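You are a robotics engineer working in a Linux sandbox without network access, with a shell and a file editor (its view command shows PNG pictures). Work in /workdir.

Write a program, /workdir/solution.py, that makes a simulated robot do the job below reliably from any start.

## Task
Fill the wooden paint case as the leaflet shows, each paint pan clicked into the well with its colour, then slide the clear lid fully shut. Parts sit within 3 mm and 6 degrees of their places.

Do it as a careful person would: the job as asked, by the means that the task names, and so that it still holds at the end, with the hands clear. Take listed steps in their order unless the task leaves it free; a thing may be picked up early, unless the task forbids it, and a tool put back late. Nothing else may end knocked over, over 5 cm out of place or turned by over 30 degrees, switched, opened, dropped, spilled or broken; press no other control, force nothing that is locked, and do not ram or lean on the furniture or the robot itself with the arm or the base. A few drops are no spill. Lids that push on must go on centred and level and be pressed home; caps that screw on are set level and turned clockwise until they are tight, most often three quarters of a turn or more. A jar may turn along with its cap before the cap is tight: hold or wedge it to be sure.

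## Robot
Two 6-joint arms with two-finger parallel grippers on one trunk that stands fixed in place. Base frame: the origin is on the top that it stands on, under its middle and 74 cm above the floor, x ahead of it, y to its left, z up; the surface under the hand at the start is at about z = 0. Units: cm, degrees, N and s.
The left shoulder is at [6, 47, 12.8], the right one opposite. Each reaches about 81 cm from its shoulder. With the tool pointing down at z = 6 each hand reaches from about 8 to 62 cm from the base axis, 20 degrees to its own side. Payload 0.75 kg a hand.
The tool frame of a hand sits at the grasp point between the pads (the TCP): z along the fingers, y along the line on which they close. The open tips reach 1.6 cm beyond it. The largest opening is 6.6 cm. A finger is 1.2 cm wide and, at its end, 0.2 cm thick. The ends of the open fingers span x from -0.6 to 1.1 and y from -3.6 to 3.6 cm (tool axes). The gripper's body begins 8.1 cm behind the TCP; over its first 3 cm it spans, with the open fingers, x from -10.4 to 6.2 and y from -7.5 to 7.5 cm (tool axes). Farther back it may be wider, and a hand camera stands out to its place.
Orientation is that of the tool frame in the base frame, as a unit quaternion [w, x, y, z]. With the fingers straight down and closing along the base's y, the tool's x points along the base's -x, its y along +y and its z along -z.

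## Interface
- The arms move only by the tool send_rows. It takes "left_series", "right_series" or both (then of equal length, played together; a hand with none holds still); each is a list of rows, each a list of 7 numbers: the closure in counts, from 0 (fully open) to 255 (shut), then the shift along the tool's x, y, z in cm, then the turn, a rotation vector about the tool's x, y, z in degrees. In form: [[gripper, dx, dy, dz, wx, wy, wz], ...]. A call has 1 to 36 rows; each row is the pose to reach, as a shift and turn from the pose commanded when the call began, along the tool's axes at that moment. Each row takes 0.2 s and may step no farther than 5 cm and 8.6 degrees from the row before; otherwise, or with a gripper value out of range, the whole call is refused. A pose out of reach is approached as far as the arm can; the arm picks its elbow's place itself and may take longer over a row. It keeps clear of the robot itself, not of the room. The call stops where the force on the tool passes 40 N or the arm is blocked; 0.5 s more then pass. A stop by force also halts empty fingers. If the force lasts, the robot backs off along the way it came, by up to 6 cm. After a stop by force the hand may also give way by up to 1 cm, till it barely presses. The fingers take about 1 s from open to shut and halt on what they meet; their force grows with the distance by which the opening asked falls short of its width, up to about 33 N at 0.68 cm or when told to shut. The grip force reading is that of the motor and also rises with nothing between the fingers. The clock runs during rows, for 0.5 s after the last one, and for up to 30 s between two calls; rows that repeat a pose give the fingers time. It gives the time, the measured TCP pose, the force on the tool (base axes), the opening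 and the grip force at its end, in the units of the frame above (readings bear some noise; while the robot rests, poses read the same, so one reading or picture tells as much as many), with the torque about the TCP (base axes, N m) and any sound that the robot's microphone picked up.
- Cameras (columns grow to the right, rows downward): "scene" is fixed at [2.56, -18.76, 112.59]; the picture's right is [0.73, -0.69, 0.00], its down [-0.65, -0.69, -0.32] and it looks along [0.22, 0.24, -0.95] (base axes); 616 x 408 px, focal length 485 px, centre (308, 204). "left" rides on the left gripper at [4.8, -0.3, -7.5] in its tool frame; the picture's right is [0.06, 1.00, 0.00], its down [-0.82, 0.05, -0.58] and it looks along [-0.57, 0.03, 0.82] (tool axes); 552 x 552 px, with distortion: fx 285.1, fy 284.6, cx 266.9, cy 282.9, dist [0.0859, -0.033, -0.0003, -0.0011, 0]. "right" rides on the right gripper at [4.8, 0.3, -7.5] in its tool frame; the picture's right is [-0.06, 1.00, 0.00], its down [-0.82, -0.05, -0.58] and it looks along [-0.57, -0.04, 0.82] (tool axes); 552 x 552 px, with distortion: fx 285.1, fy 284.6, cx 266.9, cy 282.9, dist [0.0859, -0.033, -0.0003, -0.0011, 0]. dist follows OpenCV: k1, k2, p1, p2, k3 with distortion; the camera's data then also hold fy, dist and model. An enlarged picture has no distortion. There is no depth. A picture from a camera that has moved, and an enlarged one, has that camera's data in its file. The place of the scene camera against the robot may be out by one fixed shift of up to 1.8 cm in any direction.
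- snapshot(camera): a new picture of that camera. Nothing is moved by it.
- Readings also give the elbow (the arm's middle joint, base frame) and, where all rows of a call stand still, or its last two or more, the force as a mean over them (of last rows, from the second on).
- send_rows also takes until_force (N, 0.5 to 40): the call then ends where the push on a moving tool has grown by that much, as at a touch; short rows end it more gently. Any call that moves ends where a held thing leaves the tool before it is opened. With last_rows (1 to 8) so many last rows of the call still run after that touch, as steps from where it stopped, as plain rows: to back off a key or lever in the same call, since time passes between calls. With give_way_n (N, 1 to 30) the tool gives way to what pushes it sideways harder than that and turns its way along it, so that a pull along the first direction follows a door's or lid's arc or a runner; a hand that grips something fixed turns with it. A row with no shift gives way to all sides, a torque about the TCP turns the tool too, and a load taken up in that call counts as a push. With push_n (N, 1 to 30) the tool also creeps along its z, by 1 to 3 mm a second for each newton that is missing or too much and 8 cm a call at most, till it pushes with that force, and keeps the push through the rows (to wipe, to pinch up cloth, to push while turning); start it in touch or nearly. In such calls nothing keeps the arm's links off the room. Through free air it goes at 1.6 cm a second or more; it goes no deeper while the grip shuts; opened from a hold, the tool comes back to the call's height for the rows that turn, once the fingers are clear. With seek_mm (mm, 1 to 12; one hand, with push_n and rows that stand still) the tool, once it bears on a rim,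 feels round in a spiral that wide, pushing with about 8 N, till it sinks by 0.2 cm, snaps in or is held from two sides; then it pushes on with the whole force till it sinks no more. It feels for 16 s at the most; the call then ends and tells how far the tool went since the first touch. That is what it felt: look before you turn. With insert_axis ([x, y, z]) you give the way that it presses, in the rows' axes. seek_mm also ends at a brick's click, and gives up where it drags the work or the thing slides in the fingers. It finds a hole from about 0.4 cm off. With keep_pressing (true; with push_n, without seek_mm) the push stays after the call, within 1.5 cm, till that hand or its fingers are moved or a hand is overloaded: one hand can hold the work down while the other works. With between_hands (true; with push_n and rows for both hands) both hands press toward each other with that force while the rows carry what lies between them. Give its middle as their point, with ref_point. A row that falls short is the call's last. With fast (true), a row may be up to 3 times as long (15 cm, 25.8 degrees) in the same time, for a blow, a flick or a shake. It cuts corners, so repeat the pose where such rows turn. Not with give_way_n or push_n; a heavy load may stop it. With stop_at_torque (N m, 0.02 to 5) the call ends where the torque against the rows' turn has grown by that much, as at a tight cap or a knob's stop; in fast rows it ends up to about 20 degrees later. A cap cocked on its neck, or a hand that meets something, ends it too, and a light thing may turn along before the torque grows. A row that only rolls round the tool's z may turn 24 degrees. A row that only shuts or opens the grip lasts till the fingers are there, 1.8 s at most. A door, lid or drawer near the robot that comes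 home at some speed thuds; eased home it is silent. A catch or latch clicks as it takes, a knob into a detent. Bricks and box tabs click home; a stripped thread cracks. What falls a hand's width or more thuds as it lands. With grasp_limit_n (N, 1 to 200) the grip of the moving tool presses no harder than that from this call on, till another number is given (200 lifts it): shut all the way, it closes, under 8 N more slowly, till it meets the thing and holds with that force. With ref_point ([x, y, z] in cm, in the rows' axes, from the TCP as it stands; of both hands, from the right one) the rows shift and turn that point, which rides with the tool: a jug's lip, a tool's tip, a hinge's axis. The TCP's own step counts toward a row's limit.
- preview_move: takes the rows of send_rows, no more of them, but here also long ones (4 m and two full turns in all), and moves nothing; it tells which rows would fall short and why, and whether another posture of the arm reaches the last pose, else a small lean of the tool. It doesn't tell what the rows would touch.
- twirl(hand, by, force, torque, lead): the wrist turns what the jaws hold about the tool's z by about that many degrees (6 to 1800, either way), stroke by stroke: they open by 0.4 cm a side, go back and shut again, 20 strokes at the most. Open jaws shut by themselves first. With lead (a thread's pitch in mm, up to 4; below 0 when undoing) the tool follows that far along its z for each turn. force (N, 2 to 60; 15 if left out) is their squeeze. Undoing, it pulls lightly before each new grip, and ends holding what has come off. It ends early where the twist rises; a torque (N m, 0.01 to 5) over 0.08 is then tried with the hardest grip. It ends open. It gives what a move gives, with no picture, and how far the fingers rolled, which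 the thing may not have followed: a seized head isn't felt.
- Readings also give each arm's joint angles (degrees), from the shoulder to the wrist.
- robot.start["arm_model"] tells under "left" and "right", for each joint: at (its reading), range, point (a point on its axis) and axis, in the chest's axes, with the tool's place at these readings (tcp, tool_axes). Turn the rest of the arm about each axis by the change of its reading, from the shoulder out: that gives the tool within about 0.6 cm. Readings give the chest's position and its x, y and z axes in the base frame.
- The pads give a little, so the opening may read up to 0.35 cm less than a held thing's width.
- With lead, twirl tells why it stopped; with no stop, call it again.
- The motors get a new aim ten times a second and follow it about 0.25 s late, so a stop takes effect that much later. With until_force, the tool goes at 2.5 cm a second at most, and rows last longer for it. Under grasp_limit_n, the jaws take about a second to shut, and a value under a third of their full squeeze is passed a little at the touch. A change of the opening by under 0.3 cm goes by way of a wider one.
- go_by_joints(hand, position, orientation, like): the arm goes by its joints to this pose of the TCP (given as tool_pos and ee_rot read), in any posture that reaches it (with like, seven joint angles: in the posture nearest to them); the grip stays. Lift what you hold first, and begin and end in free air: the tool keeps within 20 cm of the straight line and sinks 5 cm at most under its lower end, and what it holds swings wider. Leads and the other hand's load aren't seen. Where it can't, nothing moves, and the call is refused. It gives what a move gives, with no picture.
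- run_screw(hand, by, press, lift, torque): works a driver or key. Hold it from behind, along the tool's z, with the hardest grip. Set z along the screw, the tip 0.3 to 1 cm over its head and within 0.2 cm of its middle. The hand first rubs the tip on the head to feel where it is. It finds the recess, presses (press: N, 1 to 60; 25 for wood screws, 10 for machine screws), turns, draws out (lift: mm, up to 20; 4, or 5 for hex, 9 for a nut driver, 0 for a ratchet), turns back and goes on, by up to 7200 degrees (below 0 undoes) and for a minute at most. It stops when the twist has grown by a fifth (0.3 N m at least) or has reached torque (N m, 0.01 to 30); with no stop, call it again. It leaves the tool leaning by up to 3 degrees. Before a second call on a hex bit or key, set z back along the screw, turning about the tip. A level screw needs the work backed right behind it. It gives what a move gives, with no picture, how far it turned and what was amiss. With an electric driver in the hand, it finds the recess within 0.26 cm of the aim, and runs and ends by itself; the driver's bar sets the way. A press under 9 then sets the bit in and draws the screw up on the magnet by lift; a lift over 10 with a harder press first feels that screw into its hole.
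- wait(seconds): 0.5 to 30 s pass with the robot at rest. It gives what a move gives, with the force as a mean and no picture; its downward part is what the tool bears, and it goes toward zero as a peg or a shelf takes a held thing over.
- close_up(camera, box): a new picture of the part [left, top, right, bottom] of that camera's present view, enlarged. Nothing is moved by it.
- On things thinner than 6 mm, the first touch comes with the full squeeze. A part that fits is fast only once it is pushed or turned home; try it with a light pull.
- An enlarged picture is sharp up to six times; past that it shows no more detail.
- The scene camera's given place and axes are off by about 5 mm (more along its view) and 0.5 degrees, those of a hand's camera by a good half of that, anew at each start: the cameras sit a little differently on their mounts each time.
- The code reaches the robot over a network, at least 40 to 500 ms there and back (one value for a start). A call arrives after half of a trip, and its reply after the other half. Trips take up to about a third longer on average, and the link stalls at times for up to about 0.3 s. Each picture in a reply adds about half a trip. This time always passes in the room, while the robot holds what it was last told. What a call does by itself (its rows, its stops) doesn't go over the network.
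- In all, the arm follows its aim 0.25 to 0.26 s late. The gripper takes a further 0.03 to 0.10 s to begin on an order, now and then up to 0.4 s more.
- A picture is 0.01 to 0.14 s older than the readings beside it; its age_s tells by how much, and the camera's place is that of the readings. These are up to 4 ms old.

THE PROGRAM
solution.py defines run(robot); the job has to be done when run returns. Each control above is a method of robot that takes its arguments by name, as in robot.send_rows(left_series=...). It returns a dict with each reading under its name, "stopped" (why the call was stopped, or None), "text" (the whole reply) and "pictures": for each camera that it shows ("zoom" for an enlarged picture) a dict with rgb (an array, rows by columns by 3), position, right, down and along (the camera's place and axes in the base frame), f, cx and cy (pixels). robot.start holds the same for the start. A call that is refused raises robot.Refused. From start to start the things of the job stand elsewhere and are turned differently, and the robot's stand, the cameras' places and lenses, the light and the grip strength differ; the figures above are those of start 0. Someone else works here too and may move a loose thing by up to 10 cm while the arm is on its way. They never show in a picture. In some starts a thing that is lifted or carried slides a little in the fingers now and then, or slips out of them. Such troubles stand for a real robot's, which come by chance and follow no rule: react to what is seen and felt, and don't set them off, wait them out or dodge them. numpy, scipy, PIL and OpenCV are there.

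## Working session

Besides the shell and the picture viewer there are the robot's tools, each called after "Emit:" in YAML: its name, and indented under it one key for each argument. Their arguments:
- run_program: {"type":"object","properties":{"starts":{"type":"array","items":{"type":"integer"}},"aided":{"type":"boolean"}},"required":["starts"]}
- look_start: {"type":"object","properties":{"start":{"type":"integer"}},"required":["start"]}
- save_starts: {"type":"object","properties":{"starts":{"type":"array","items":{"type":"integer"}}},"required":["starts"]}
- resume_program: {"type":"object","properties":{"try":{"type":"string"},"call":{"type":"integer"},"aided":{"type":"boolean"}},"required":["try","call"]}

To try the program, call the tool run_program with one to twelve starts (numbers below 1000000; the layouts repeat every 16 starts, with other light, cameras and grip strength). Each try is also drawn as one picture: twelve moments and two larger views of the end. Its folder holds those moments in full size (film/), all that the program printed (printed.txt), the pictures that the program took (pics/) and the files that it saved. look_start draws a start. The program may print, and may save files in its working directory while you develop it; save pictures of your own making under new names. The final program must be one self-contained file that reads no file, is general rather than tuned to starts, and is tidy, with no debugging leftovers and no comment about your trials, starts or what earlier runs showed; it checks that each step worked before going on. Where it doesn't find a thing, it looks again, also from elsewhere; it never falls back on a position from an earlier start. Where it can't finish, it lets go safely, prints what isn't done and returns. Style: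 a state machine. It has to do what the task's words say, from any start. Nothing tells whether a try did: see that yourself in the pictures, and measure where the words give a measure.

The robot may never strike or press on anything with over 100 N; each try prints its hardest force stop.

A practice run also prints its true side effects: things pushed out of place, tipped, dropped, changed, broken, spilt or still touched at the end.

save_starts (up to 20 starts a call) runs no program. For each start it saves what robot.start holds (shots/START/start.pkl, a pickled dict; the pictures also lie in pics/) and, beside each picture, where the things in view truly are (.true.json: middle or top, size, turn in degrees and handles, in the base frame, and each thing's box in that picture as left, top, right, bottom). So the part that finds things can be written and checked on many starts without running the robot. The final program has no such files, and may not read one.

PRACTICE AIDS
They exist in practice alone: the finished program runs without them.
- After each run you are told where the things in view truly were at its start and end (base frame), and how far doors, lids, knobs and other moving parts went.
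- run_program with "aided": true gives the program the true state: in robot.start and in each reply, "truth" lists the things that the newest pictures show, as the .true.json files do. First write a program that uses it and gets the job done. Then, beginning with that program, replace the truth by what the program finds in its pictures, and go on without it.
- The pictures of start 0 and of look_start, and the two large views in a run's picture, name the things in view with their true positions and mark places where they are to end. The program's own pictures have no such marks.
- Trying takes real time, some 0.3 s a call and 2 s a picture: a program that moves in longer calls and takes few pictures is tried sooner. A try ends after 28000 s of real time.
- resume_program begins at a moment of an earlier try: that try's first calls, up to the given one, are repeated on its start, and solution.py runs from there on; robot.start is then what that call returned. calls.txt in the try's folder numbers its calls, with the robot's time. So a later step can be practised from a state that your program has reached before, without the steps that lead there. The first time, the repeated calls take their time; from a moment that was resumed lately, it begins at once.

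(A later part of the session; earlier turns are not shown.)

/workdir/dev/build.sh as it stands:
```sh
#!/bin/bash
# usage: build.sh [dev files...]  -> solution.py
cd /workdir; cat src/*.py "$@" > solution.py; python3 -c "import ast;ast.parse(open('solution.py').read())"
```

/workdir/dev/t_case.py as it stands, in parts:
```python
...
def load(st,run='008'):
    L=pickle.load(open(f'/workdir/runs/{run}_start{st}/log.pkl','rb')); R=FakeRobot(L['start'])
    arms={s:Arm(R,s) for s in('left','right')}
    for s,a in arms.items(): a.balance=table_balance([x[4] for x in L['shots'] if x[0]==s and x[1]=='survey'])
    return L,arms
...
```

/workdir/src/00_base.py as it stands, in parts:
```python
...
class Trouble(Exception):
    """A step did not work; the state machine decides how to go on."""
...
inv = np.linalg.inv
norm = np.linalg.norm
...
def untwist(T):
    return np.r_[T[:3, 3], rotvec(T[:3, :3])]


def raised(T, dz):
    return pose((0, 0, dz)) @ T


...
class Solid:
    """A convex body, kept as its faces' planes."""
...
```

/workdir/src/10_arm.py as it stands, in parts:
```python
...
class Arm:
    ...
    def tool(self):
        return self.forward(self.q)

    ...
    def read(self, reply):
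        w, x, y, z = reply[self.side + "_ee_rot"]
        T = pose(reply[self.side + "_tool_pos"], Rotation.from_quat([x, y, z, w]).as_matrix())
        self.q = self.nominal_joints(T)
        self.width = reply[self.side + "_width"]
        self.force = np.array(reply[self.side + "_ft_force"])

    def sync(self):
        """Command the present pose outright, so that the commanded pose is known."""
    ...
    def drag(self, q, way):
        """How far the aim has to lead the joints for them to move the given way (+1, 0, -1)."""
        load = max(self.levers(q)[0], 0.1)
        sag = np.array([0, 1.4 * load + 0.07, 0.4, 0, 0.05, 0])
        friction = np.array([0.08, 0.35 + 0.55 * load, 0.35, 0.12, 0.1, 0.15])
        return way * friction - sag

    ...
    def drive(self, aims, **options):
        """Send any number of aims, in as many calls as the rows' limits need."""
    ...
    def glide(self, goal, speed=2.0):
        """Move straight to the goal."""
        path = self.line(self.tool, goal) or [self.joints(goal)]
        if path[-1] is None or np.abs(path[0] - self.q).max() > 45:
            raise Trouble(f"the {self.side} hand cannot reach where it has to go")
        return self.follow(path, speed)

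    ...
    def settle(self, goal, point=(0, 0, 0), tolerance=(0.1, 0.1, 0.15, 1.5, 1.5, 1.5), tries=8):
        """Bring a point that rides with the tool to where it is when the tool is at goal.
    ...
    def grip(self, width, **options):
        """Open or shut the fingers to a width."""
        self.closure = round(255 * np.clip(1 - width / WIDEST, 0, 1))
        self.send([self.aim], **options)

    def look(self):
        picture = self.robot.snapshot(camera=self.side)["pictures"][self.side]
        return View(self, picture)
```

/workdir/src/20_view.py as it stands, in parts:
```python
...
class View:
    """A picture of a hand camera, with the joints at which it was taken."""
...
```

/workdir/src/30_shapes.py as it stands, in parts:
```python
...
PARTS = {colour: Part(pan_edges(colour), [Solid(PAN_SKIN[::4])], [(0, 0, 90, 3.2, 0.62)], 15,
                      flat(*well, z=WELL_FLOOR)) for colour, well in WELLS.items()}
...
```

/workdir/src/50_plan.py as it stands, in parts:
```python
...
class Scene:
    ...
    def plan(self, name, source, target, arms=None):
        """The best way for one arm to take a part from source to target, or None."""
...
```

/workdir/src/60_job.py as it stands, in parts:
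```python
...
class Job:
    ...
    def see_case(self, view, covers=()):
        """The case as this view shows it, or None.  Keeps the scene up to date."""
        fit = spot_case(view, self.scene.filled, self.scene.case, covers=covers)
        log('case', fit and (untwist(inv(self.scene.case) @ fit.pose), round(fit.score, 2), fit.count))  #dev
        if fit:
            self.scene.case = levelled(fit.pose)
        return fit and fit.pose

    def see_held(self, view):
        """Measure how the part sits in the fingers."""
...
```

View /workdir/runs/009_start4/film.png

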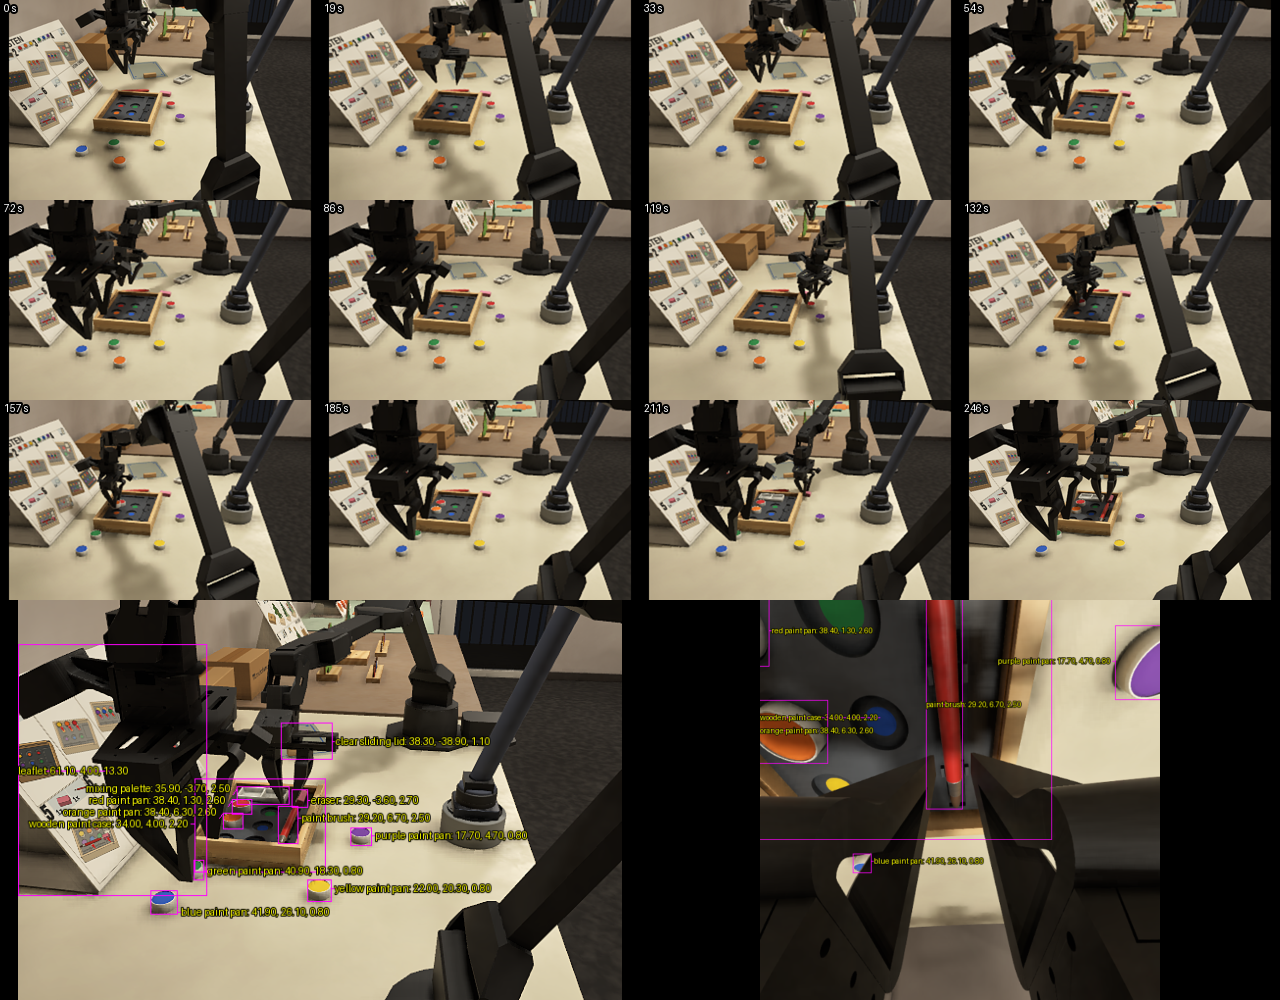

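```bash
cd /workdir; ls shots/4 shots/4/pics; python3 - <<E
import json,glob
f=glob.glob('shots/4/pics/*scene.true.json')[0]
print(open(f).read()[:4000])
E
ls tmp | head -100
```

```text
shots/4:
pics
start.pkl

shots/4/pics:
000_left.json
000_left.png
000_left.true.json
000_right.json
000_right.png
000_right.true.json
000_scene.json
000_scene.png
000_scene.true.json
{"time_s": 0.0, "things": [{"name": "wooden paint case", "centre": [34.0, 4.0, 2.2], "size": [23.0, 17.2, 4.3], "yaw": -90.0, "tilt": 0, "foot_top_z": [0.0, 4.3], "box": [171, 182, 313, 277]}, {"name": "mixing palette", "centre": [19.7, -28.6, 0.8], "size": [4.0, 8.6, 1.5], "yaw": -32.0, "tilt": 0, "foot_top_z": [0.0, 1.5], "box": [335, 151, 373, 172]}, {"name": "paint brush", "centre": [38.6, -13.4, 0.6], "size": [14.0, 1.2, 1.2], "yaw": -165.0, "tilt": 0, "foot_top_z": [0.0, 1.2], "box": [228, 182, 286, 188]}, {"name": "eraser", "centre": [25.1, -12.7, 0.8], "size": [4.2, 2.0, 1.5], "yaw": 171.0, "tilt": 0, "foot_top_z": [0.0, 1.5], "box": [307, 185, 331, 198]}, {"name": "clear sliding lid", "centre": [38.3, -38.9, 1.1], "size": [21.9, 16.0, 2.1], "yaw": 113.0, "tilt": 0, "foot_top_z": [0.0, 2.1], "box": [242, 125, 323, 162]}, {"name": "yellow paint pan", "centre": [22.0, 20.3, 0.8], "size": [3.2, 3.2, 1.5], "yaw": -151.0, "tilt": 0, "foot_top_z": [0.0, 1.5], "box": [295, 285, 319, 307]}, {"name": "orange paint pan", "centre": [30.6, 29.0, 0.8], "size": [3.2, 3.2, 1.5], "yaw": 108.0, "tilt": 0, "foot_top_z": [0.0, 1.5], "box": [212, 318, 239, 344]}, {"name": "red paint pan", "centre": [21.9, -3.7, 0.8], "size": [3.2, 3.2, 1.5], "yaw": -70.0, "tilt": 0, "foot_top_z": [0.0, 1.5], "box": [321, 206, 339, 222]}, {"name": "purple paint pan", "centre": [17.7, 4.7, 0.8], "size": [3.2, 3.2, 1.5], "yaw": -128.0, "tilt":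 0, "foot_top_z": [0.0, 1.5], "box": [339, 232, 360, 250]}, {"name": "blue paint pan", "centre": [41.9, 26.1, 0.8], "size": [3.2, 3.2, 1.5], "yaw": 13.0, "tilt": 0, "foot_top_z": [0.0, 1.5], "box": [135, 296, 162, 320]}, {"name": "green paint pan", "centre": [34.3, 21.9, 0.8], "size": [3.2, 3.2, 1.5], "yaw": -78.0, "tilt": 0, "foot_top_z": [0.0, 1.5], "box": [202, 283, 227, 306]}, {"name": "leaflet", "centre": [61.1, 4.0, 13.3], "size": [42.0, 19.3, 26.5], "yaw": -90.0, "tilt": 0, "foot_top_z": [0.0, 26.5], "box": [0, 40, 192, 301]}]}
D.pkl
a.png
b.png
c10.png
c4.png
c9.png
cal7.pkl
l.png
p.png
v_004_right.png
v_007_right.png
v_015_right.png
v_018_right.png
v_023_right.png
v_027_right.png
v_030_right.png
v_034_right.png
v_037_right.png
```

```bash
cd /workdir; ls runs/009_start4/pics | tr '\n' ' '; ls runs/009_start4/film
```

```text
000_left.json 000_left.png 000_right.json 000_right.png 000_scene.json 000_scene.png 007_left.json 007_left.png 010_right.json 010_right.png 013_left.json 013_left.png 016_left.json 016_left.png 018_left.json 018_left.png 021_left.json 021_left.png 023_left.json 023_left.png 025_left.json 025_left.png 028_left.json 028_left.png 032_left.json 032_left.png 034_left.json 034_left.png 036_left.json 036_left.png 039_left.json 039_left.png 041_left.json 041_left.png 043_left.json 043_left.png 049_right.json 049_right.png 052_right.json 052_right.png 054_right.json 054_right.png 056_right.json 056_right.png 059_right.json 059_right.png 061_right.json 061_right.png 065_right.json 065_right.png 067_right.json 067_right.png 070_right.json 070_right.png 072_right.json 072_right.png 074_right.json 074_right.png 077_right.json 077_right.png 081_left.json 081_left.png 089_left.json 089_left.png 091_left.json 091_left.png 107_left.json 107_left.png 112_left.json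 112_left.png 114_left.json 114_left.png 123_left.json 123_left.png 127_left.json 127_left.png 150_left.json 150_left.png 154_left.json 154_left.png 156_left.json 156_left.png 162_right.json 162_right.png 170_right.json 170_right.png 172_right.json 172_right.png 176_right.json 176_right.png 184_right.json 184_right.png 186_right.json 186_right.png 191_right.json 191_right.png 199_right.json 199_right.png 201_right.json 201_right.png 00_0s.png
01_19s.png
02_33s.png
03_54s.png
04_72s.png
05_86s.png
06_119s.png
07_132s.png
08_157s.png
09_185s.png
10_211s.png
11_246s.png
```

```bash
cd /workdir; python3 - <<E
import cv2,numpy as np
a=[cv2.imread('runs/009_start4/pics/%s.png'%n) for n in ('091_left','107_left','112_left','127_left','150_left','154_left')]
cv2.imwrite('tmp/a.png',np.vstack([np.hstack(a[:3]),np.hstack(a[3:])]))
E
```

```text
(no output)
```

View /workdir/tmp/a.png

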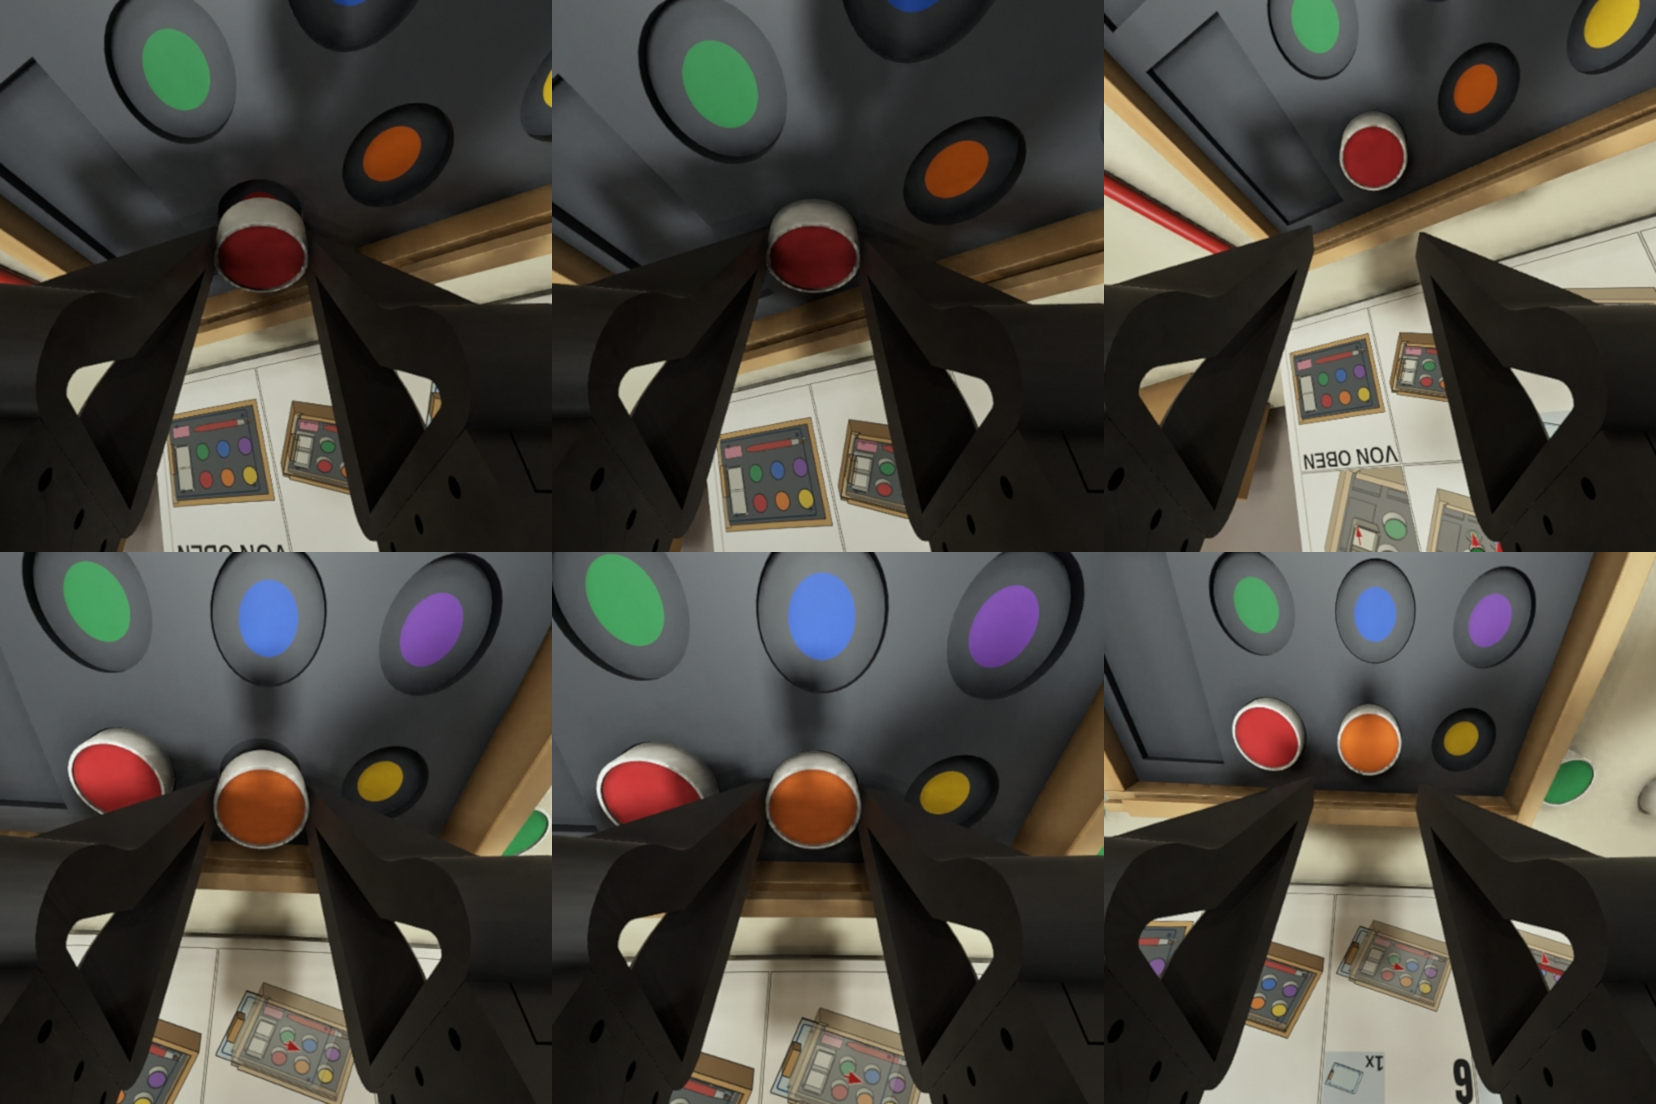

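View /workdir/tmp/l.png

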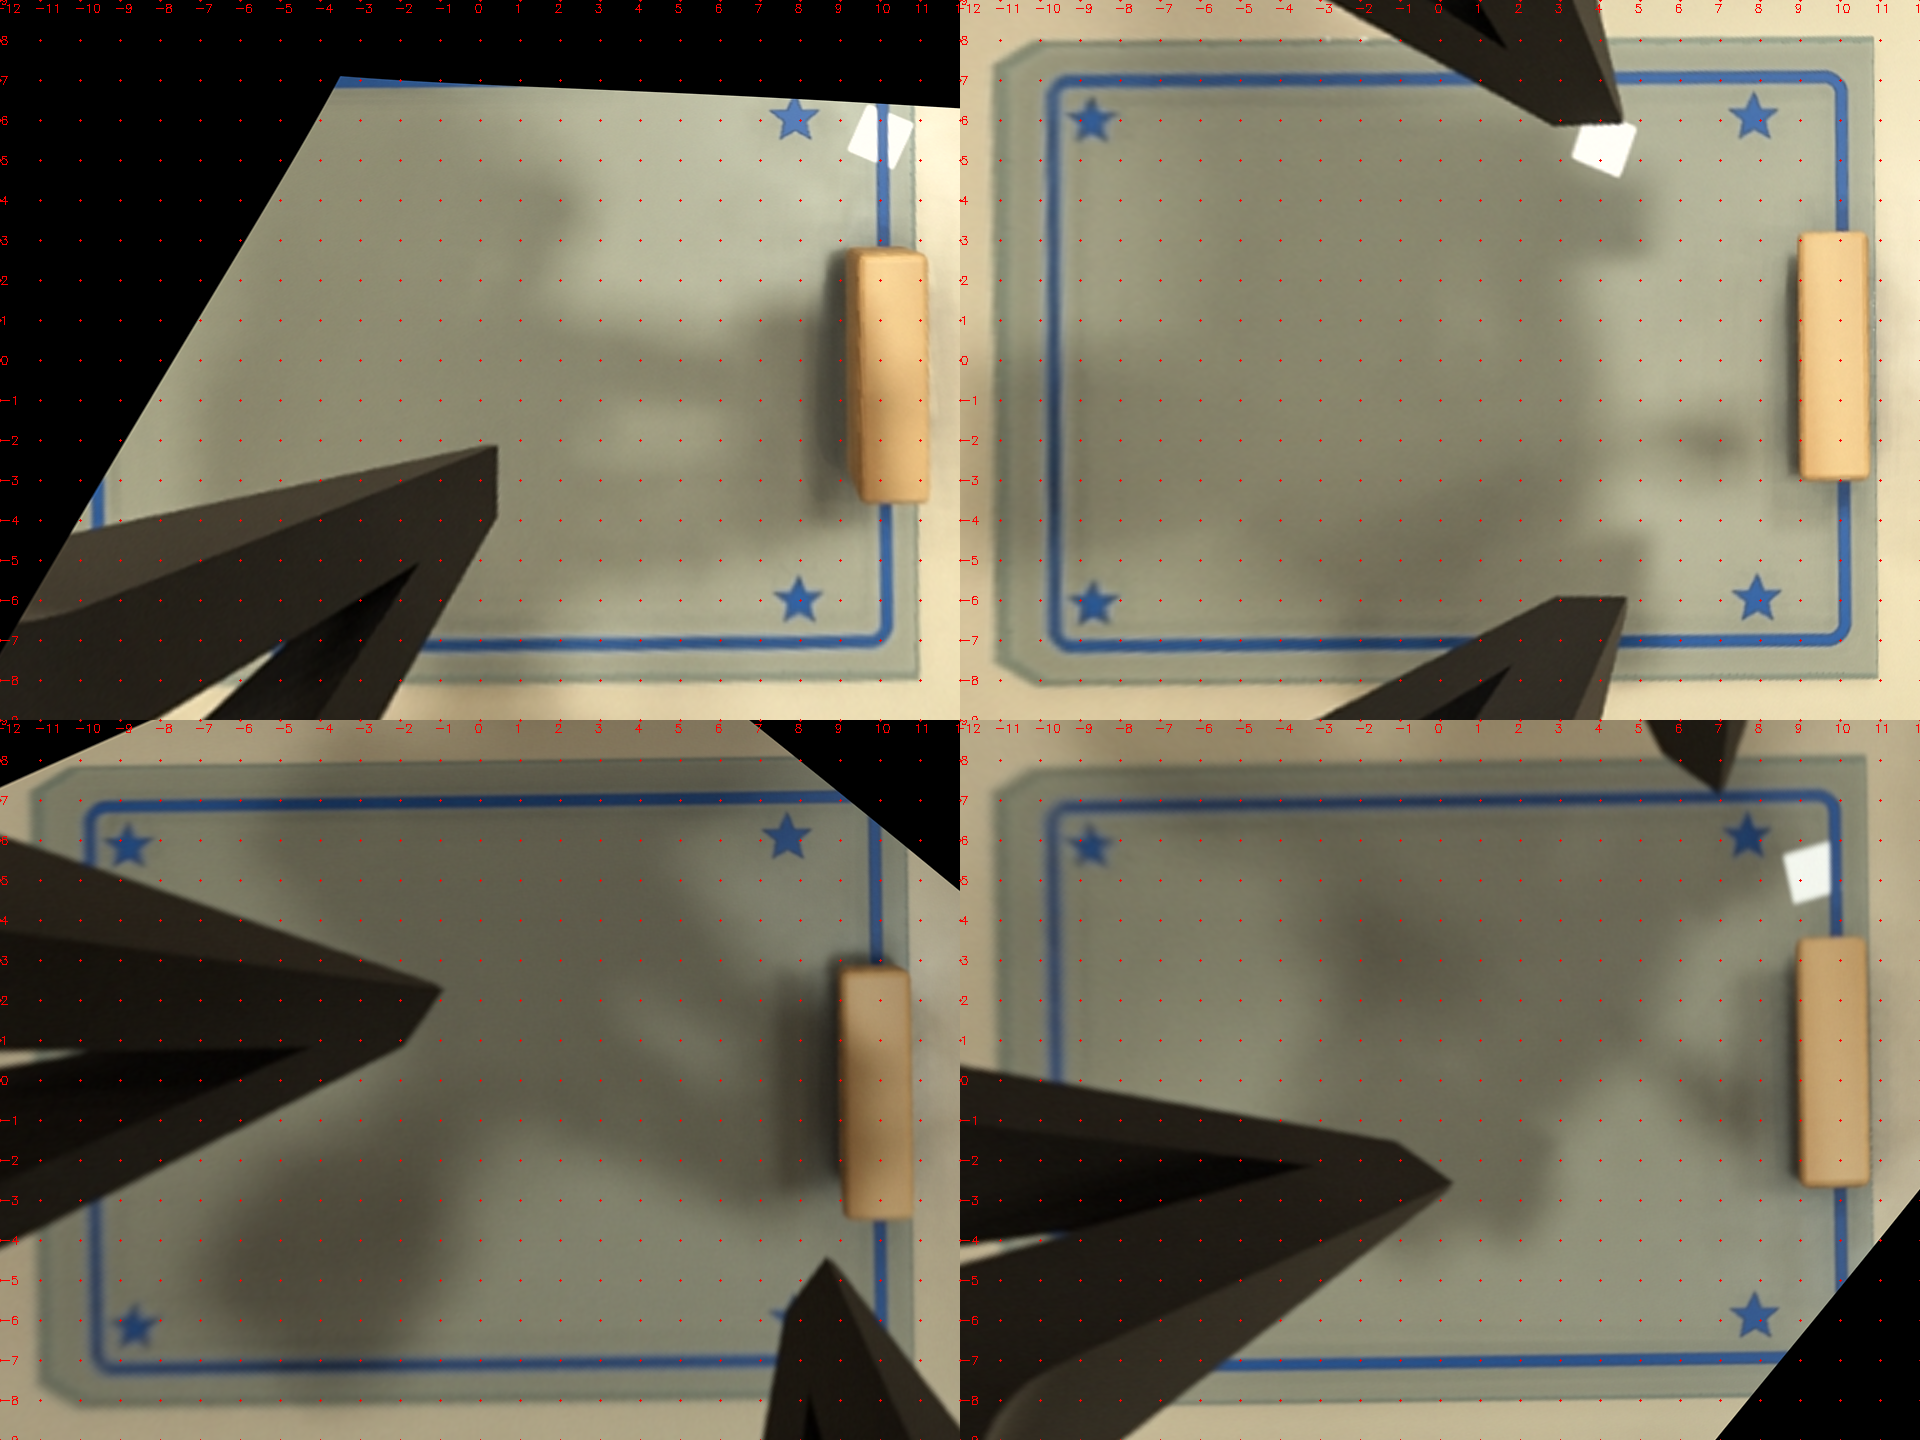

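```bash
cd /workdir; cat > dev/spy.py <<'E'


import pickle, time, traceback, os
np.set_printoptions(suppress=True,linewidth=220,precision=2)
NOW=[0,0]
def log(*a): print('%.0f/%d'%tuple(NOW),*a)
class Spy:
    def __init__(s,robot): s.r=robot; s.start=robot.start; s.Refused=robot.Refused; s.truth={}; s.note(robot.start); s.last=robot.start
    def note(s,r):
        for t in r.get('truth',[]) or []: s.truth[t['name']]=t
    def __getattr__(s,n):
        def f(**kw):
            r=getattr(s.r,n)(**kw); s.note(r); NOW[1]+=1
            if 'time_s' in r: NOW[0]=r['time_s']; s.last=r
            extra=[l[:200] for l in r['text'].split('\n') if l and not l.startswith(('time_s','left_','right_','chest','left joints allow','right joints allow','stops so far','taken')) and 'times; it has' not in l]
            if extra: log('   >>',extra)
            return r
        return f
SHOTS=[]; CHECK={}
_view_init=View.__init__
def _init(self,arm,picture):
    _view_init(self,arm,picture); SHOTS.append(dict(side=arm.side,q=arm.q.copy(),width=arm.width,picture=picture,call=NOW[1],cal=arm.cal.copy(),balance=arm.balance,mount=arm.mount,shoulder=arm.shoulder))
View.__init__=_init
def freeze(o,job):
    if isinstance(o,Arm): return ('@arm',o.side)
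    if isinstance(o,Solid): return ('@solid',o.points,o.planes)
    if isinstance(o,View): return None
    if hasattr(o,'_fields'): return ('@nt',type(o).__name__,[freeze(x,job) for x in o])
    if isinstance(o,(list,tuple,set)): return type(o)(freeze(x,job) for x in o)
    if isinstance(o,dict): return {k:freeze(v,job) for k,v in o.items()}
    if isinstance(o,np.ndarray): return o.copy()
    if callable(o): return ('@state',o.__name__)
    return o
def thaw(o,job):
    if isinstance(o,tuple) and o and isinstance(o[0],str) and o[0].startswith('@'):
        if o[0]=='@arm': return job.arms[o[1]=='right']
        if o[0]=='@solid': return Solid(o[1],o[2])
        if o[0]=='@state': return getattr(job,o[1])
        return globals()[o[1]](*[thaw(x,job) for x in o[2]])
    if isinstance(o,(list,tuple,set)): return type(o)(thaw(x,job) for x in o)
    if isinstance(o,dict): return {k:thaw(v,job) for k,v in o.items()}
    return o
def checkpoint(job,state):
    pick=lambda o,skip: freeze({k:v for k,v in vars(o).items() if k not in skip},job)
    CHECK[NOW[1]]=dict(state=state,arms=[pick(a,('robot',)) for a in job.arms],scene=pick(job.scene,('arms',)),job=pick(job,('arms','scene','robot')))
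def restore(cls,robot,run,call):
    c=pickle.load(open(f'/workdir/runs/{run}/check.pkl','rb'))[call]; NOW[1]=call
    real=getattr(robot,'start',None); robot.start=pickle.load(open('/workdir/shots/4/start.pkl','rb'))
    job=cls(robot); robot.start=real
    for a,d in zip(job.arms,c['arms']): vars(a).update(thaw(d,job))
    vars(job.scene).update(thaw(c['scene'],job)); vars(job).update(thaw(c['job'],job))
    return job,getattr(job,c['state'])
def dump(**kw):
    pickle.dump(dict(shots=SHOTS,**kw),open('log.pkl','wb')); pickle.dump(CHECK,open('check.pkl','wb'))
E
cat > dev/ex3.py <<'E'
def err(job,goal):
    return untwist(inv(goal)@job.arm.tool@job.hold)
def tr(job,name):
    r=job.arm.robot; r.snapshot(camera=job.arm.side)
    t=r.truth.get(name+' paint pan'); c=r.truth['wooden paint case']; log('   truth',t['centre'],t['tilt'],t['foot_top_z'],{k:v for k,v in t.items() if k not in('centre','tilt','foot_top_z','name','size','box')},c['centre'],c['yaw'],c['tilt'])
class Ex(Job):
    def insert(self):
        arm,name=self.arm,self.name; seat=PARTS[name].seat@self.spin
        for rise in (1.3,0.85):
            view=arm.look(); covers=self.see_held(view); case=self.see_case(view,covers)
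            if case is None: raise Trouble('no case')
            goal=case@seat; T=raised(goal,rise)@inv(self.hold)
            arm.glide(T,1.0); log('glided',err(self,goal))
            n=NOW[1]; ok=arm.settle(T,self.hold[:3,3],(0.1,0.1,0.3,1.5,1.5,1.5) if rise>1 else (0.04,0.04,0.15,1.2,1.2,0.7),10); log('settled',ok,NOW[1]-n,err(self,goal))
        self.goal=goal
        return self.lower
    def lower(self):
        arm,name,goal=self.arm,self.name,self.goal
        f0=arm.force.copy(); r=norm(arm.tool[:2,3]-arm.shoulder[:2]); aim=arm.aim.copy(); aim[1]=max(aim[1],(arm.q+arm.drag(arm.q,np.ones(6)*.7))[1])
        for k,d in enumerate((0.3,0.6,0.9,1.2,1.5,1.8,2.4)):
            a=aim.copy(); a[1]+=np.degrees(d/r); arm.heard=''; arm.drive([a]); log(' down',d,err(self,goal),arm.force-f0,arm.q-arm.aim); tr(self,name)
        return self.after
    def after(self):
        arm,name,goal=self.arm,self.name,self.goal
        if name=='red':
            T=arm.tool
            arm.drive([arm.q+arm.drag(arm.q,np.zeros(6))]); arm.grip(self.plan.width+0.6); arm.glide(raised(arm.tool,3),1.5); tr(self,name)
            arm.grip(0.8); arm.glide(raised(T,1.3),1.0); f0=arm.force.copy(); r=norm(arm.tool[:2,3]-arm.shoulder[:2]); aim=arm.aim.copy()
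            for k,d in enumerate((0.6,1.2,1.8,2.4,3.2,4.0)):
                a=aim.copy(); a[1]+=np.degrees(d/r); arm.heard=''; arm.drive([a]); log(' press',d,err(self,goal),arm.force-f0,arm.q-arm.aim); tr(self,name)
            arm.drive([arm.q+arm.drag(arm.q,np.zeros(6))])
            for push in (10,20,30):
                rep=arm.robot.send_rows(**{arm.side+'_series':[[arm.closure,0,0,0,0,0,0]]*8},push_n=push); arm.read(rep); log('push',push,err(self,goal),arm.force-f0); tr(self,name)
            print(rep['text'],rep.keys())
            arm.sync(); arm.glide(raised(arm.tool,5),1.5); tr(self,name)
        else:
            f0=arm.force.copy(); r=norm(arm.tool[:2,3]-arm.shoulder[:2]); aim=arm.q+arm.drag(arm.q,np.zeros(6))
            for k,d in enumerate((0,0.6,1.0,1.4,1.8,2.2)):
                a=aim.copy(); a[1]-=np.degrees(d/r); arm.heard=''; arm.drive([a]); log(' pull',d,err(self,goal),arm.force-f0,arm.q-arm.aim); tr(self,name)
            return None
        self.scene.filled.append(name)
        return self.choose
def run(robot):
    robot=Spy(robot); job=Ex(robot); state=job.find_case
    log(os.getcwd(),os.path.exists('/workdir/runs/009_start4/log.pkl'))
    while state:
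        log('STATE',state.__name__); checkpoint(job,state.__name__)
        try: state=state()
        except Exception: traceback.print_exc(); break
    dump()
E
dev/build.sh dev/spy.py dev/ex3.py
```

```text
(no output)
```

Emit:
run_program:
  starts: [4]
  aided: true

```text
start 4: the program ran to its end; ended at 204 s after 170 calls; force stops 1, the hardest at 40 N; side effects: pc orange is still touched; picture: runs/010_start4/film.png
truly, at the start (base frame, cm): wooden paint case middle [34.0, 4.0, 2.2], turned -90.0 degrees; mixing palette middle [19.7, -28.6, 0.8], turned -32.0 degrees; paint brush middle [38.6, -13.4, 0.6], turned -165.0 degrees; eraser middle [25.1, -12.7, 0.8], turned 171.0 degrees; clear sliding lid middle [38.3, -38.9, 1.1], turned 113.0 degrees; yellow paint pan middle [22.0, 20.3, 0.8], turned -151.0 degrees; orange paint pan middle [30.6, 29.0, 0.8], turned 108.0 degrees; red paint pan middle [21.9, -3.7, 0.8], turned -70.0 degrees; purple paint pan middle [17.7, 4.7, 0.8], turned -128.0 degrees; blue paint pan middle [41.9, 26.1, 0.8], turned 13.0 degrees; green paint pan middle [34.3, 21.9, 0.8], turned -78.0 degrees; leaflet middle [61.1, 4.0, 13.3], turned -90.0 degrees
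truly, at the end (base frame, cm): wooden paint case middle [41.9, 7.4, 2.2], turned -86.0 degrees; mixing palette middle [19.7, -28.6, 0.8], turned -32.0 degrees; paint brush middle [38.6, -13.4, 0.6], turned -165.0 degrees; eraser middle [25.1, -12.7, 0.8], turned 171.0 degrees; clear sliding lid middle [38.3, -38.9, 1.1], turned 113.0 degrees; yellow paint pan middle [22.0, 20.3, 0.8], turned -151.0 degrees; orange paint pan middle [46.3, 9.9, 3.6], turned -24.0 degrees; red paint pan middle [46.5, 5.1, 2.5], turned -23.0 degrees; purple paint pan middle [17.7, 4.7, 0.8], turned -128.0 degrees; blue paint pan middle [41.9, 26.1, 0.8], turned 13.0 degrees; green paint pan middle [34.3, 21.9, 0.8], turned -78.0 degrees; leaflet middle [61.1, 4.0, 13.3], turned -90.0 degrees; taped stock carton middle [63.5, -45.0, 6.5], turned -88.0 degrees
0, 7.4, 2.2] -86.0 0
194/147  down 0.6 [ 0.15 -0.1   0.35 -0.41 -0.77 -0.  ] [-10.2   8.8  -1.2] [-0.01  0.38  0.53 -0.18 -0.03 -0.05]
194/148    truth [46.0, 10.1, 2.9] 3 [2.0, 3.7] {'yaw': -24.0} [42.0, 7.4, 2.2] -86.0 0
195/149  down 0.9 [ 0.13 -0.1   0.32 -0.41 -0.77 -0.  ] [ 3.1 -3.4  4.6] [ 0.    0.13  0.48 -0.18 -0.04 -0.04]
195/150    truth [46.0, 10.1, 2.8] 3 [2.0, 3.7] {'yaw': -24.0} [42.0, 7.4, 2.2] -86.0 0
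196/151  down 1.2 [ 0.06 -0.09  0.22 -0.41 -0.65  0.01] [-5.4  4.6  2.8] [ 0.02 -0.1   0.51 -0.1  -0.23 -0.04]
196/152    truth [46.1, 10.1, 2.7] 3 [1.9, 3.6] {'yaw': -24.0} [42.0, 7.4, 2.2] -86.0 0
196/153    >> ['heard: snap']
196/153  down 1.5 [-0.01 -0.01  0.   -0.41 -0.65  0.01] [ 4.1 -3.9  4.8] [ 0.   -0.01  0.18 -0.1  -0.31 -0.05]
196/154    truth [46.2, 10.0, 2.5] 2 [1.7, 3.3] {'yaw': -24.0} [42.0, 7.4, 2.2] -86.0 0
197/155  down 1.8 [-0.05  0.03 -0.07 -0.41 -0.77  0.  ] [-6.6  5.8  5.7] [ 0.04 -0.03 -0.24 -0.18 -0.1  -0.  ]
197/156    truth [46.2, 10.0, 2.5] 1 [1.7, 3.3] {'yaw': -24.0} [42.0, 7.4, 2.2] -86.0 0
198/157  down 2.4 [-0.04  0.03 -0.07 -0.41 -0.77  0.  ] [ 4.4 -4.1 11.7] [ 0.03 -0.68 -0.2  -0.18 -0.12 -0.01]
198/158    truth [46.2, 10.0, 2.5] 1 [1.7, 3.2] {'yaw': -24.0} [42.0, 7.4, 2.2] -86.0 0
198/158 STATE after
199/159  pull 0 [-0.04  0.03 -0.08 -0.41 -0.77  0.  ] [ 11.2 -12.5  -8.4] [ 0.    1.22  0.41  0.    0.03 -0.  ]
199/160    truth [46.2, 10.0, 2.5] 1 [1.7, 3.2] {'yaw': -24.0} [42.0, 7.4, 2.2] -86.0 0
200/161  pull 0.6 [-0.03  0.02 -0.09 -0.3  -0.54  0.02] [ 14.6 -15.6 -12. ] [-0.04  1.55  0.99  0.08 -0.48 -0.05]
200/162    truth [46.2, 10.0, 2.5] 0 [1.7, 3.2] {'yaw': -24.0} [42.0, 7.4, 2.2] -86.0 0
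201/163    >> ['heard: pop']
201/163  pull 1.0 [ 0.03 -0.04  0.07 -0.41 -0.76  0.01] [  1.6  -1.6 -17.4] [0.   1.92 0.78 0.   0.01 0.  ]
201/164    truth [46.1, 10.1, 2.6] 0 [1.8, 3.3] {'yaw': -24.0} [41.9, 7.4, 2.2] -86.0 0
202/165  pull 1.4 [-0.08  0.08  0.5  -0.06 -0.2   0.  ] [ 12.3 -12.7 -13.2] [-0.07  1.88  0.8   0.16 -0.2  -0.08]
202/166    truth [46.2, 10.0, 3.0] 0 [2.3, 3.8] {'yaw': -24.0} [41.9, 7.4, 2.2] -86.0 0
203/167  pull 1.8 [-0.06  0.04  0.61 -0.18 -0.32 -0.01] [  0.3  -0.2 -18.2] [-0.06  2.31  0.55  0.16  0.2  -0.07]
203/168    truth [46.2, 10.0, 3.1] 0 [2.4, 3.9] {'yaw': -24.0} [41.9, 7.4, 2.2] -86.0 0
204/169  pull 2.2 [-0.12  0.1   1.09  0.29  0.02 -0.01] [  7.6  -6.6 -16.1] [-0.02  2.15  0.71  0.08  0.05 -0.02]
204/170    truth [46.3, 9.9, 3.6] 1 [2.9, 4.4] {'yaw': -24.0} [41.9, 7.4, 2.2] -86.0 0
```

```bash
cd /workdir; cat runs/010_start4/printed.txt | sed -n '1,3p;20,200p' | cut -c1-200
```

```text
0/0 /workdir/runs/010_start4 True
0/0 STATE find_case
14/11 STATE calibrate
93/63 STATE approach
118/64 plan red left 1.46 [22.12 -3.78  2.37] pitch 12.0
122/65 STATE grasp
122/66 part [ 0.02  0.06 -0.04 -0.01  0.03  0.  ] 1.0 48
127/69 grasped [ 0.1   0.04 -0.04  0.01  0.24  0.09] 3.04
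128/70 STATE carry
131/71 STATE insert
131/72 held [-0.05 -0.    0.07 -0.48  1.23 -0.  ] 1.0 40
131/72 case (array([ 0.01,  0.01, -0.01, -0.21,  0.01, -0.18]), np.float64(0.99), 282)
133/73 glided [-0.03  0.05  1.17  0.24  0.22  0.36]
133/73 settled True 0 [-0.03  0.05  1.17  0.24  0.22  0.36]
133/74 held [-0.04 -0.    0.03 -0.07  0.36 -0.  ] 1.0 40
133/74 case (array([ 0.01, -0.01,  0.  , -0.15, -0.11,  0.06]), np.float64(0.96), 180)
134/75 glided [-0.08  0.05  0.6   0.12  0.51 -0.13]
138/80 settled True 5 [-0.   -0.    0.89 -0.18 -0.27  0.08]
138/80 STATE lower
139/81  down 0.3 [-0.27  0.11  0.43  0.18  0.66  0.15] [-12.3  13.5  -2.2] [ 0.02  0.54  0.52 -0.03  0.2  -0.06]
139/82    truth [46.3, 5.3, 3.0] 1 [2.2, 3.8] {'yaw': -24.0} [41.9, 7.4, 2.2] -86.0 0
140/83  down 0.6 [-0.24  0.11  0.38  0.18  0.66  0.15] [-1.3  0.7  2.4] [ 0.04  0.34  0.44 -0.03  0.18 -0.05]
140/84    truth [46.4, 5.2, 3.0] 1 [2.2, 3.8] {'yaw': -24.0} [41.9, 7.4, 2.2] -86.0 0
140/85  down 0.9 [-0.15  0.05  0.31  0.03  0.38  0.03] [ 0.7 -1.2  2.9] [ 0.03  0.06  0.61 -0.07 -0.32  0.02]
140/86    truth [46.4, 5.1, 2.9] 1 [2.1, 3.7] {'yaw': -24.0} [41.9, 7.4, 2.2] -86.0 0
141/87  down 1.2 [-0.13  0.05 -0.01  0.11  0.52  0.05] [-8.3  9.9 -1. ] [ 0.03  0.12  0.55 -0.03 -0.46 -0.02]
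141/88    truth [46.4, 5.1, 2.6] 1 [1.8, 3.4] {'yaw': -24.0} [41.9, 7.4, 2.2] -86.0 0
142/89  down 1.5 [-0.11  0.04 -0.04  0.11  0.52  0.05] [-10.5  12.    1.5] [ 0.02 -0.1   0.47 -0.03 -0.45 -0.03]
142/90    truth [46.5, 5.1, 2.5] 1 [1.7, 3.3] {'yaw': -24.0} [41.9, 7.4, 2.2] -86.0 0
143/91  down 1.8 [-0.11  0.04 -0.04  0.22  0.55  0.06] [-9.8 10.9  2.8] [-0.01 -0.34  0.36  0.07 -0.32 -0.08]
143/92    truth [46.5, 5.1, 2.5] 1 [1.7, 3.3] {'yaw': -24.0} [41.9, 7.4, 2.2] -86.0 0
144/93    >> ['heard: snap']
144/93  down 2.4 [-0.11  0.03 -0.05  0.19  0.66  0.05] [-8.4  8.3 10.2] [ 0.01 -0.83  0.18 -0.02 -0.15 -0.02]
144/94    truth [46.5, 5.1, 2.5] 1 [1.7, 3.3] {'yaw': -24.0} [41.9, 7.4, 2.2] -86.0 0
144/94 STATE after
147/98    truth [46.5, 5.1, 2.6] 0 [1.8, 3.3] {'yaw': -23.0} [41.9, 7.4, 2.2] -86.0 0
151/101    >> ['heard: snap']
151/101  press 0.6 [-0.24  0.02  0.94  0.2   1.02  0.09] [-10.2  10.4  -1. ] [-0.09 -0.    0.29 -0.12  0.08 -0.03]
151/102    truth [46.5, 5.0, 2.5] 1 [1.7, 3.2] {'yaw': -23.0} [41.9, 7.4, 2.2] -86.0 0
152/103  press 1.2 [-0.23  0.02  0.94  0.2   1.02  0.09] [-2.6  1.1  7.2] [-0.08 -0.56  0.23 -0.12  0.11 -0.02]
152/104    truth [46.5, 5.0, 2.5] 0 [1.7, 3.2] {'yaw': -23.0} [41.9, 7.4, 2.2] -86.0 0
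152/105  press 1.8 [-0.22  0.01  0.94  0.41  1.19 -0.02] [-12.   12.9  10. ] [-0.13 -0.9  -0.25 -0.02  0.56  0.06]
152/106    truth [46.5, 5.0, 2.5] 0 [1.7, 3.2] {'yaw': -23.0} [41.9, 7.4, 2.2] -86.0 0
153/107  press 2.4 [-0.22  0.02  0.93  0.52  1.22 -0.01] [-9.4  9.5 15. ] [-0.17 -1.43 -0.36  0.08  0.69  0.02]
153/108    truth [46.5, 5.0, 2.5] 0 [1.7, 3.2] {'yaw': -23.0} [41.9, 7.4, 2.2] -86.0 0
154/109  press 3.2 [-0.23  0.01  0.92  0.54  1.11  0.  ] [-5.4  5.6 23.7] [-0.2  -2.3  -0.15  0.17  0.49 -0.06]
154/110    truth [46.5, 5.0, 2.5] 0 [1.7, 3.2] {'yaw': -23.0} [41.9, 7.4, 2.2] -86.0 0
155/111  press 4.0 [-0.23  0.    0.92  0.52  1.22 -0.01] [-11.   11.2  26.4] [-0.18 -2.99 -0.35  0.08  0.68 -0.  ]
155/112    truth [46.5, 5.0, 2.5] 0 [1.7, 3.2] {'yaw': -23.0} [41.9, 7.4, 2.2] -86.0 0
158/114 push 10 [ 0.35 -0.2   0.94 -0.12 -0.38 -0.2 ] [-4.   2.9  9.1]
158/115    truth [46.5, 5.0, 2.5] 0 [1.7, 3.2] {'yaw': -23.0} [41.9, 7.4, 2.2] -86.0 0
161/116 push 20 [ 0.54 -0.28  0.93 -0.22 -0.88 -0.32] [-13.8  14.4  18. ]
161/117    truth [46.5, 5.0, 2.5] 0 [1.7, 3.2] {'yaw': -23.0} [42.0, 7.4, 2.2] -86.0 0
162/118    >> ['stopped in row 6 (left hand): the force on the tool passed its limit at 40 N (the readings are from after the stop); the commanded pose is now the measured one']
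162/118 push 30 [ 1.12 -0.47  0.96 -0.63 -2.06 -0.41] [ 4.2 -5.  -3.3]
162/119    truth [46.5, 5.0, 2.5] 0 [1.7, 3.2] {'yaw': -23.0} [42.0, 7.4, 2.2] -86.0 0
time_s: 162.5
left_tool_pos: [47.28, 4.18, 4.96]
left_ee_rot: [0.135, 0.235, 0.962, -0.01]
left_ft_force: [4.8, -6.1, 1.5]
left_mean force: [-16.59, 15.96, 25.17]
left_wrist_torque: [-0.04, 0.01, -0.02]
left_width: 0.9
left_grip_force: 0.3
left_joint angles: [48.7, 44.7, 0.0, 56.4, -8.6, 65.7, 23.8]
left_elbow: [22.94, 27.97, 29.97]
right_tool_pos: [27.53, -47.35, 23.95]
right_ee_rot: [-0.006, 0.0, 1.0, -0.018]
right_ft_force: [0.9, 0.7, 1.6]
right_mean force: [1.28, 0.17, 0.32]
right_wrist_torque: [-0.05, 0.15, -0.04]
right_width: 6.61
right_grip_force: 0.1
right_joint angles: [1.0, -26.7, 0.0, 113.6, -2.1, 93.9, 0.8]
right_elbow: [-2.17, -47.23, 42.33]
left joints allow a turn about the tool's z of: [200.0, -150.0]
chest position: [-0.0, 0.03, 12.79]
chest axes: [[1.0, -0.0001, 0.0001], [0.0001, 1.0, 0.0], [-0.0001, 0.0, 1.0]]
stops so far: 1, the hardest at 40 N
stopped in row 6 (left hand): the force on the tool passed its limit at 40 N (the readings are from after the stop); the commanded pose is now the measured one dict_keys(['stopped', 'text', 'time_s', 
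165/122    truth [46.5, 5.0, 2.5] 0 [1.7, 3.2] {'yaw': -23.0} [42.0, 7.4, 2.2] -86.0 0
165/122 STATE choose
165/122 STATE approach
165/122 plan orange left 0.91 [31.09 28.94  2.22] pitch 0.0
168/123 STATE grasp
168/124 part [ 0.04 -0.04 -0.04 -0.    0.02  0.  ] 1.0 48
173/128 grasped [ 0.03  0.    0.11 -0.12  0.07 -0.01] 3.04
174/129 STATE carry
182/130 STATE insert
182/131 held [-0.04  0.02  0.02  0.35  0.86  0.  ] 1.0 40
182/131 case (array([ 0.  ,  0.01, -0.03, -0.12,  0.16, -0.04]), np.float64(0.89), 293)
183/132 glided [-0.01 -0.05  1.29 -0.09  0.11 -0.03]
183/132 settled True 0 [-0.01 -0.05  1.29 -0.09  0.11 -0.03]
183/133 held [-0.1  -0.   -0.2  -0.14  1.26  0.  ] 1.0 44
183/133 case (array([ 0.01, -0.01, -0.01, -0.03,  0.12,  0.07]), np.float64(0.85), 217)
184/134 glided [-0.01  0.05  0.84 -0.05  0.14 -0.12]
192/144 settled False 10 [-0.01  0.06  0.76  0.06 -0.2   0.  ]
192/144 STATE lower
193/145  down 0.3 [-0.    0.04  0.75  0.06 -0.2   0.  ] [ 4.3 -5.   2.7] [-0.04  0.3   0.48 -0.1  -0.32 -0.09]
193/146    truth [46.2, 10.0, 3.3] 2 [2.4, 4.1] {'yaw': -24.0} [42.0, 7.4, 2.2] -86.0 0
194/147  down 0.6 [ 0.15 -0.1   0.35 -0.41 -0.77 -0.  ] [-10.2   8.8  -1.2] [-0.01  0.38  0.53 -0.18 -0.03 -0.05]
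194/148    truth [46.0, 10.1, 2.9] 3 [2.0, 3.7] {'yaw': -24.0} [42.0, 7.4, 2.2] -86.0 0
195/149  down 0.9 [ 0.13 -0.1   0.32 -0.41 -0.77 -0.  ] [ 3.1 -3.4  4.6] [ 0.    0.13  0.48 -0.18 -0.04 -0.04]
195/150    truth [46.0, 10.1, 2.8] 3 [2.0, 3.7] {'yaw': -24.0} [42.0, 7.4, 2.2] -86.0 0
196/151  down 1.2 [ 0.06 -0.09  0.22 -0.41 -0.65  0.01] [-5.4  4.6  2.8] [ 0.02 -0.1   0.51 -0.1  -0.23 -0.04]
196/152    truth [46.1, 10.1, 2.7] 3 [1.9, 3.6] {'yaw': -24.0} [42.0, 7.4, 2.2] -86.0 0
196/153    >> ['heard: snap']
196/153  down 1.5 [-0.01 -0.01  0.   -0.41 -0.65  0.01] [ 4.1 -3.9  4.8] [ 0.   -0.01  0.18 -0.1  -0.31 -0.05]
196/154    truth [46.2, 10.0, 2.5] 2 [1.7, 3.3] {'yaw': -24.0} [42.0, 7.4, 2.2] -86.0 0
197/155  down 1.8 [-0.05  0.03 -0.07 -0.41 -0.77  0.  ] [-6.6  5.8  5.7] [ 0.04 -0.03 -0.24 -0.18 -0.1  -0.  ]
197/156    truth [46.2, 10.0, 2.5] 1 [1.7, 3.3] {'yaw': -24.0} [42.0, 7.4, 2.2] -86.0 0
198/157  down 2.4 [-0.04  0.03 -0.07 -0.41 -0.77  0.  ] [ 4.4 -4.1 11.7] [ 0.03 -0.68 -0.2  -0.18 -0.12 -0.01]
198/158    truth [46.2, 10.0, 2.5] 1 [1.7, 3.2] {'yaw': -24.0} [42.0, 7.4, 2.2] -86.0 0
198/158 STATE after
199/159  pull 0 [-0.04  0.03 -0.08 -0.41 -0.77  0.  ] [ 11.2 -12.5  -8.4] [ 0.    1.22  0.41  0.    0.03 -0.  ]
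199/160    truth [46.2, 10.0, 2.5] 1 [1.7, 3.2] {'yaw': -24.0} [42.0, 7.4, 2.2] -86.0 0
200/161  pull 0.6 [-0.03  0.02 -0.09 -0.3  -0.54  0.02] [ 14.6 -15.6 -12. ] [-0.04  1.55  0.99  0.08 -0.48 -0.05]
200/162    truth [46.2, 10.0, 2.5] 0 [1.7, 3.2] {'yaw': -24.0} [42.0, 7.4, 2.2] -86.0 0
201/163    >> ['heard: pop']
201/163  pull 1.0 [ 0.03 -0.04  0.07 -0.41 -0.76  0.01] [  1.6  -1.6 -17.4] [0.   1.92 0.78 0.   0.01 0.  ]
201/164    truth [46.1, 10.1, 2.6] 0 [1.8, 3.3] {'yaw': -24.0} [41.9, 7.4, 2.2] -86.0 0
202/165  pull 1.4 [-0.08  0.08  0.5  -0.06 -0.2   0.  ] [ 12.3 -12.7 -13.2] [-0.07  1.88  0.8   0.16 -0.2  -0.08]
202/166    truth [46.2, 10.0, 3.0] 0 [2.3, 3.8] {'yaw': -24.0} [41.9, 7.4, 2.2] -86.0 0
203/167  pull 1.8 [-0.06  0.04  0.61 -0.18 -0.32 -0.01] [  0.3  -0.2 -18.2] [-0.06  2.31  0.55  0.16  0.2  -0.07]
203/168    truth [46.2, 10.0, 3.1] 0 [2.4, 3.9] {'yaw': -24.0} [41.9, 7.4, 2.2] -86.0 0
204/169  pull 2.2 [-0.12  0.1   1.09  0.29  0.02 -0.01] [  7.6  -6.6 -16.1] [-0.02  2.15  0.71  0.08  0.05 -0.02]
204/170    truth [46.3, 9.9, 3.6] 1 [2.9, 4.4] {'yaw': -24.0} [41.9, 7.4, 2.2] -86.0 0
```

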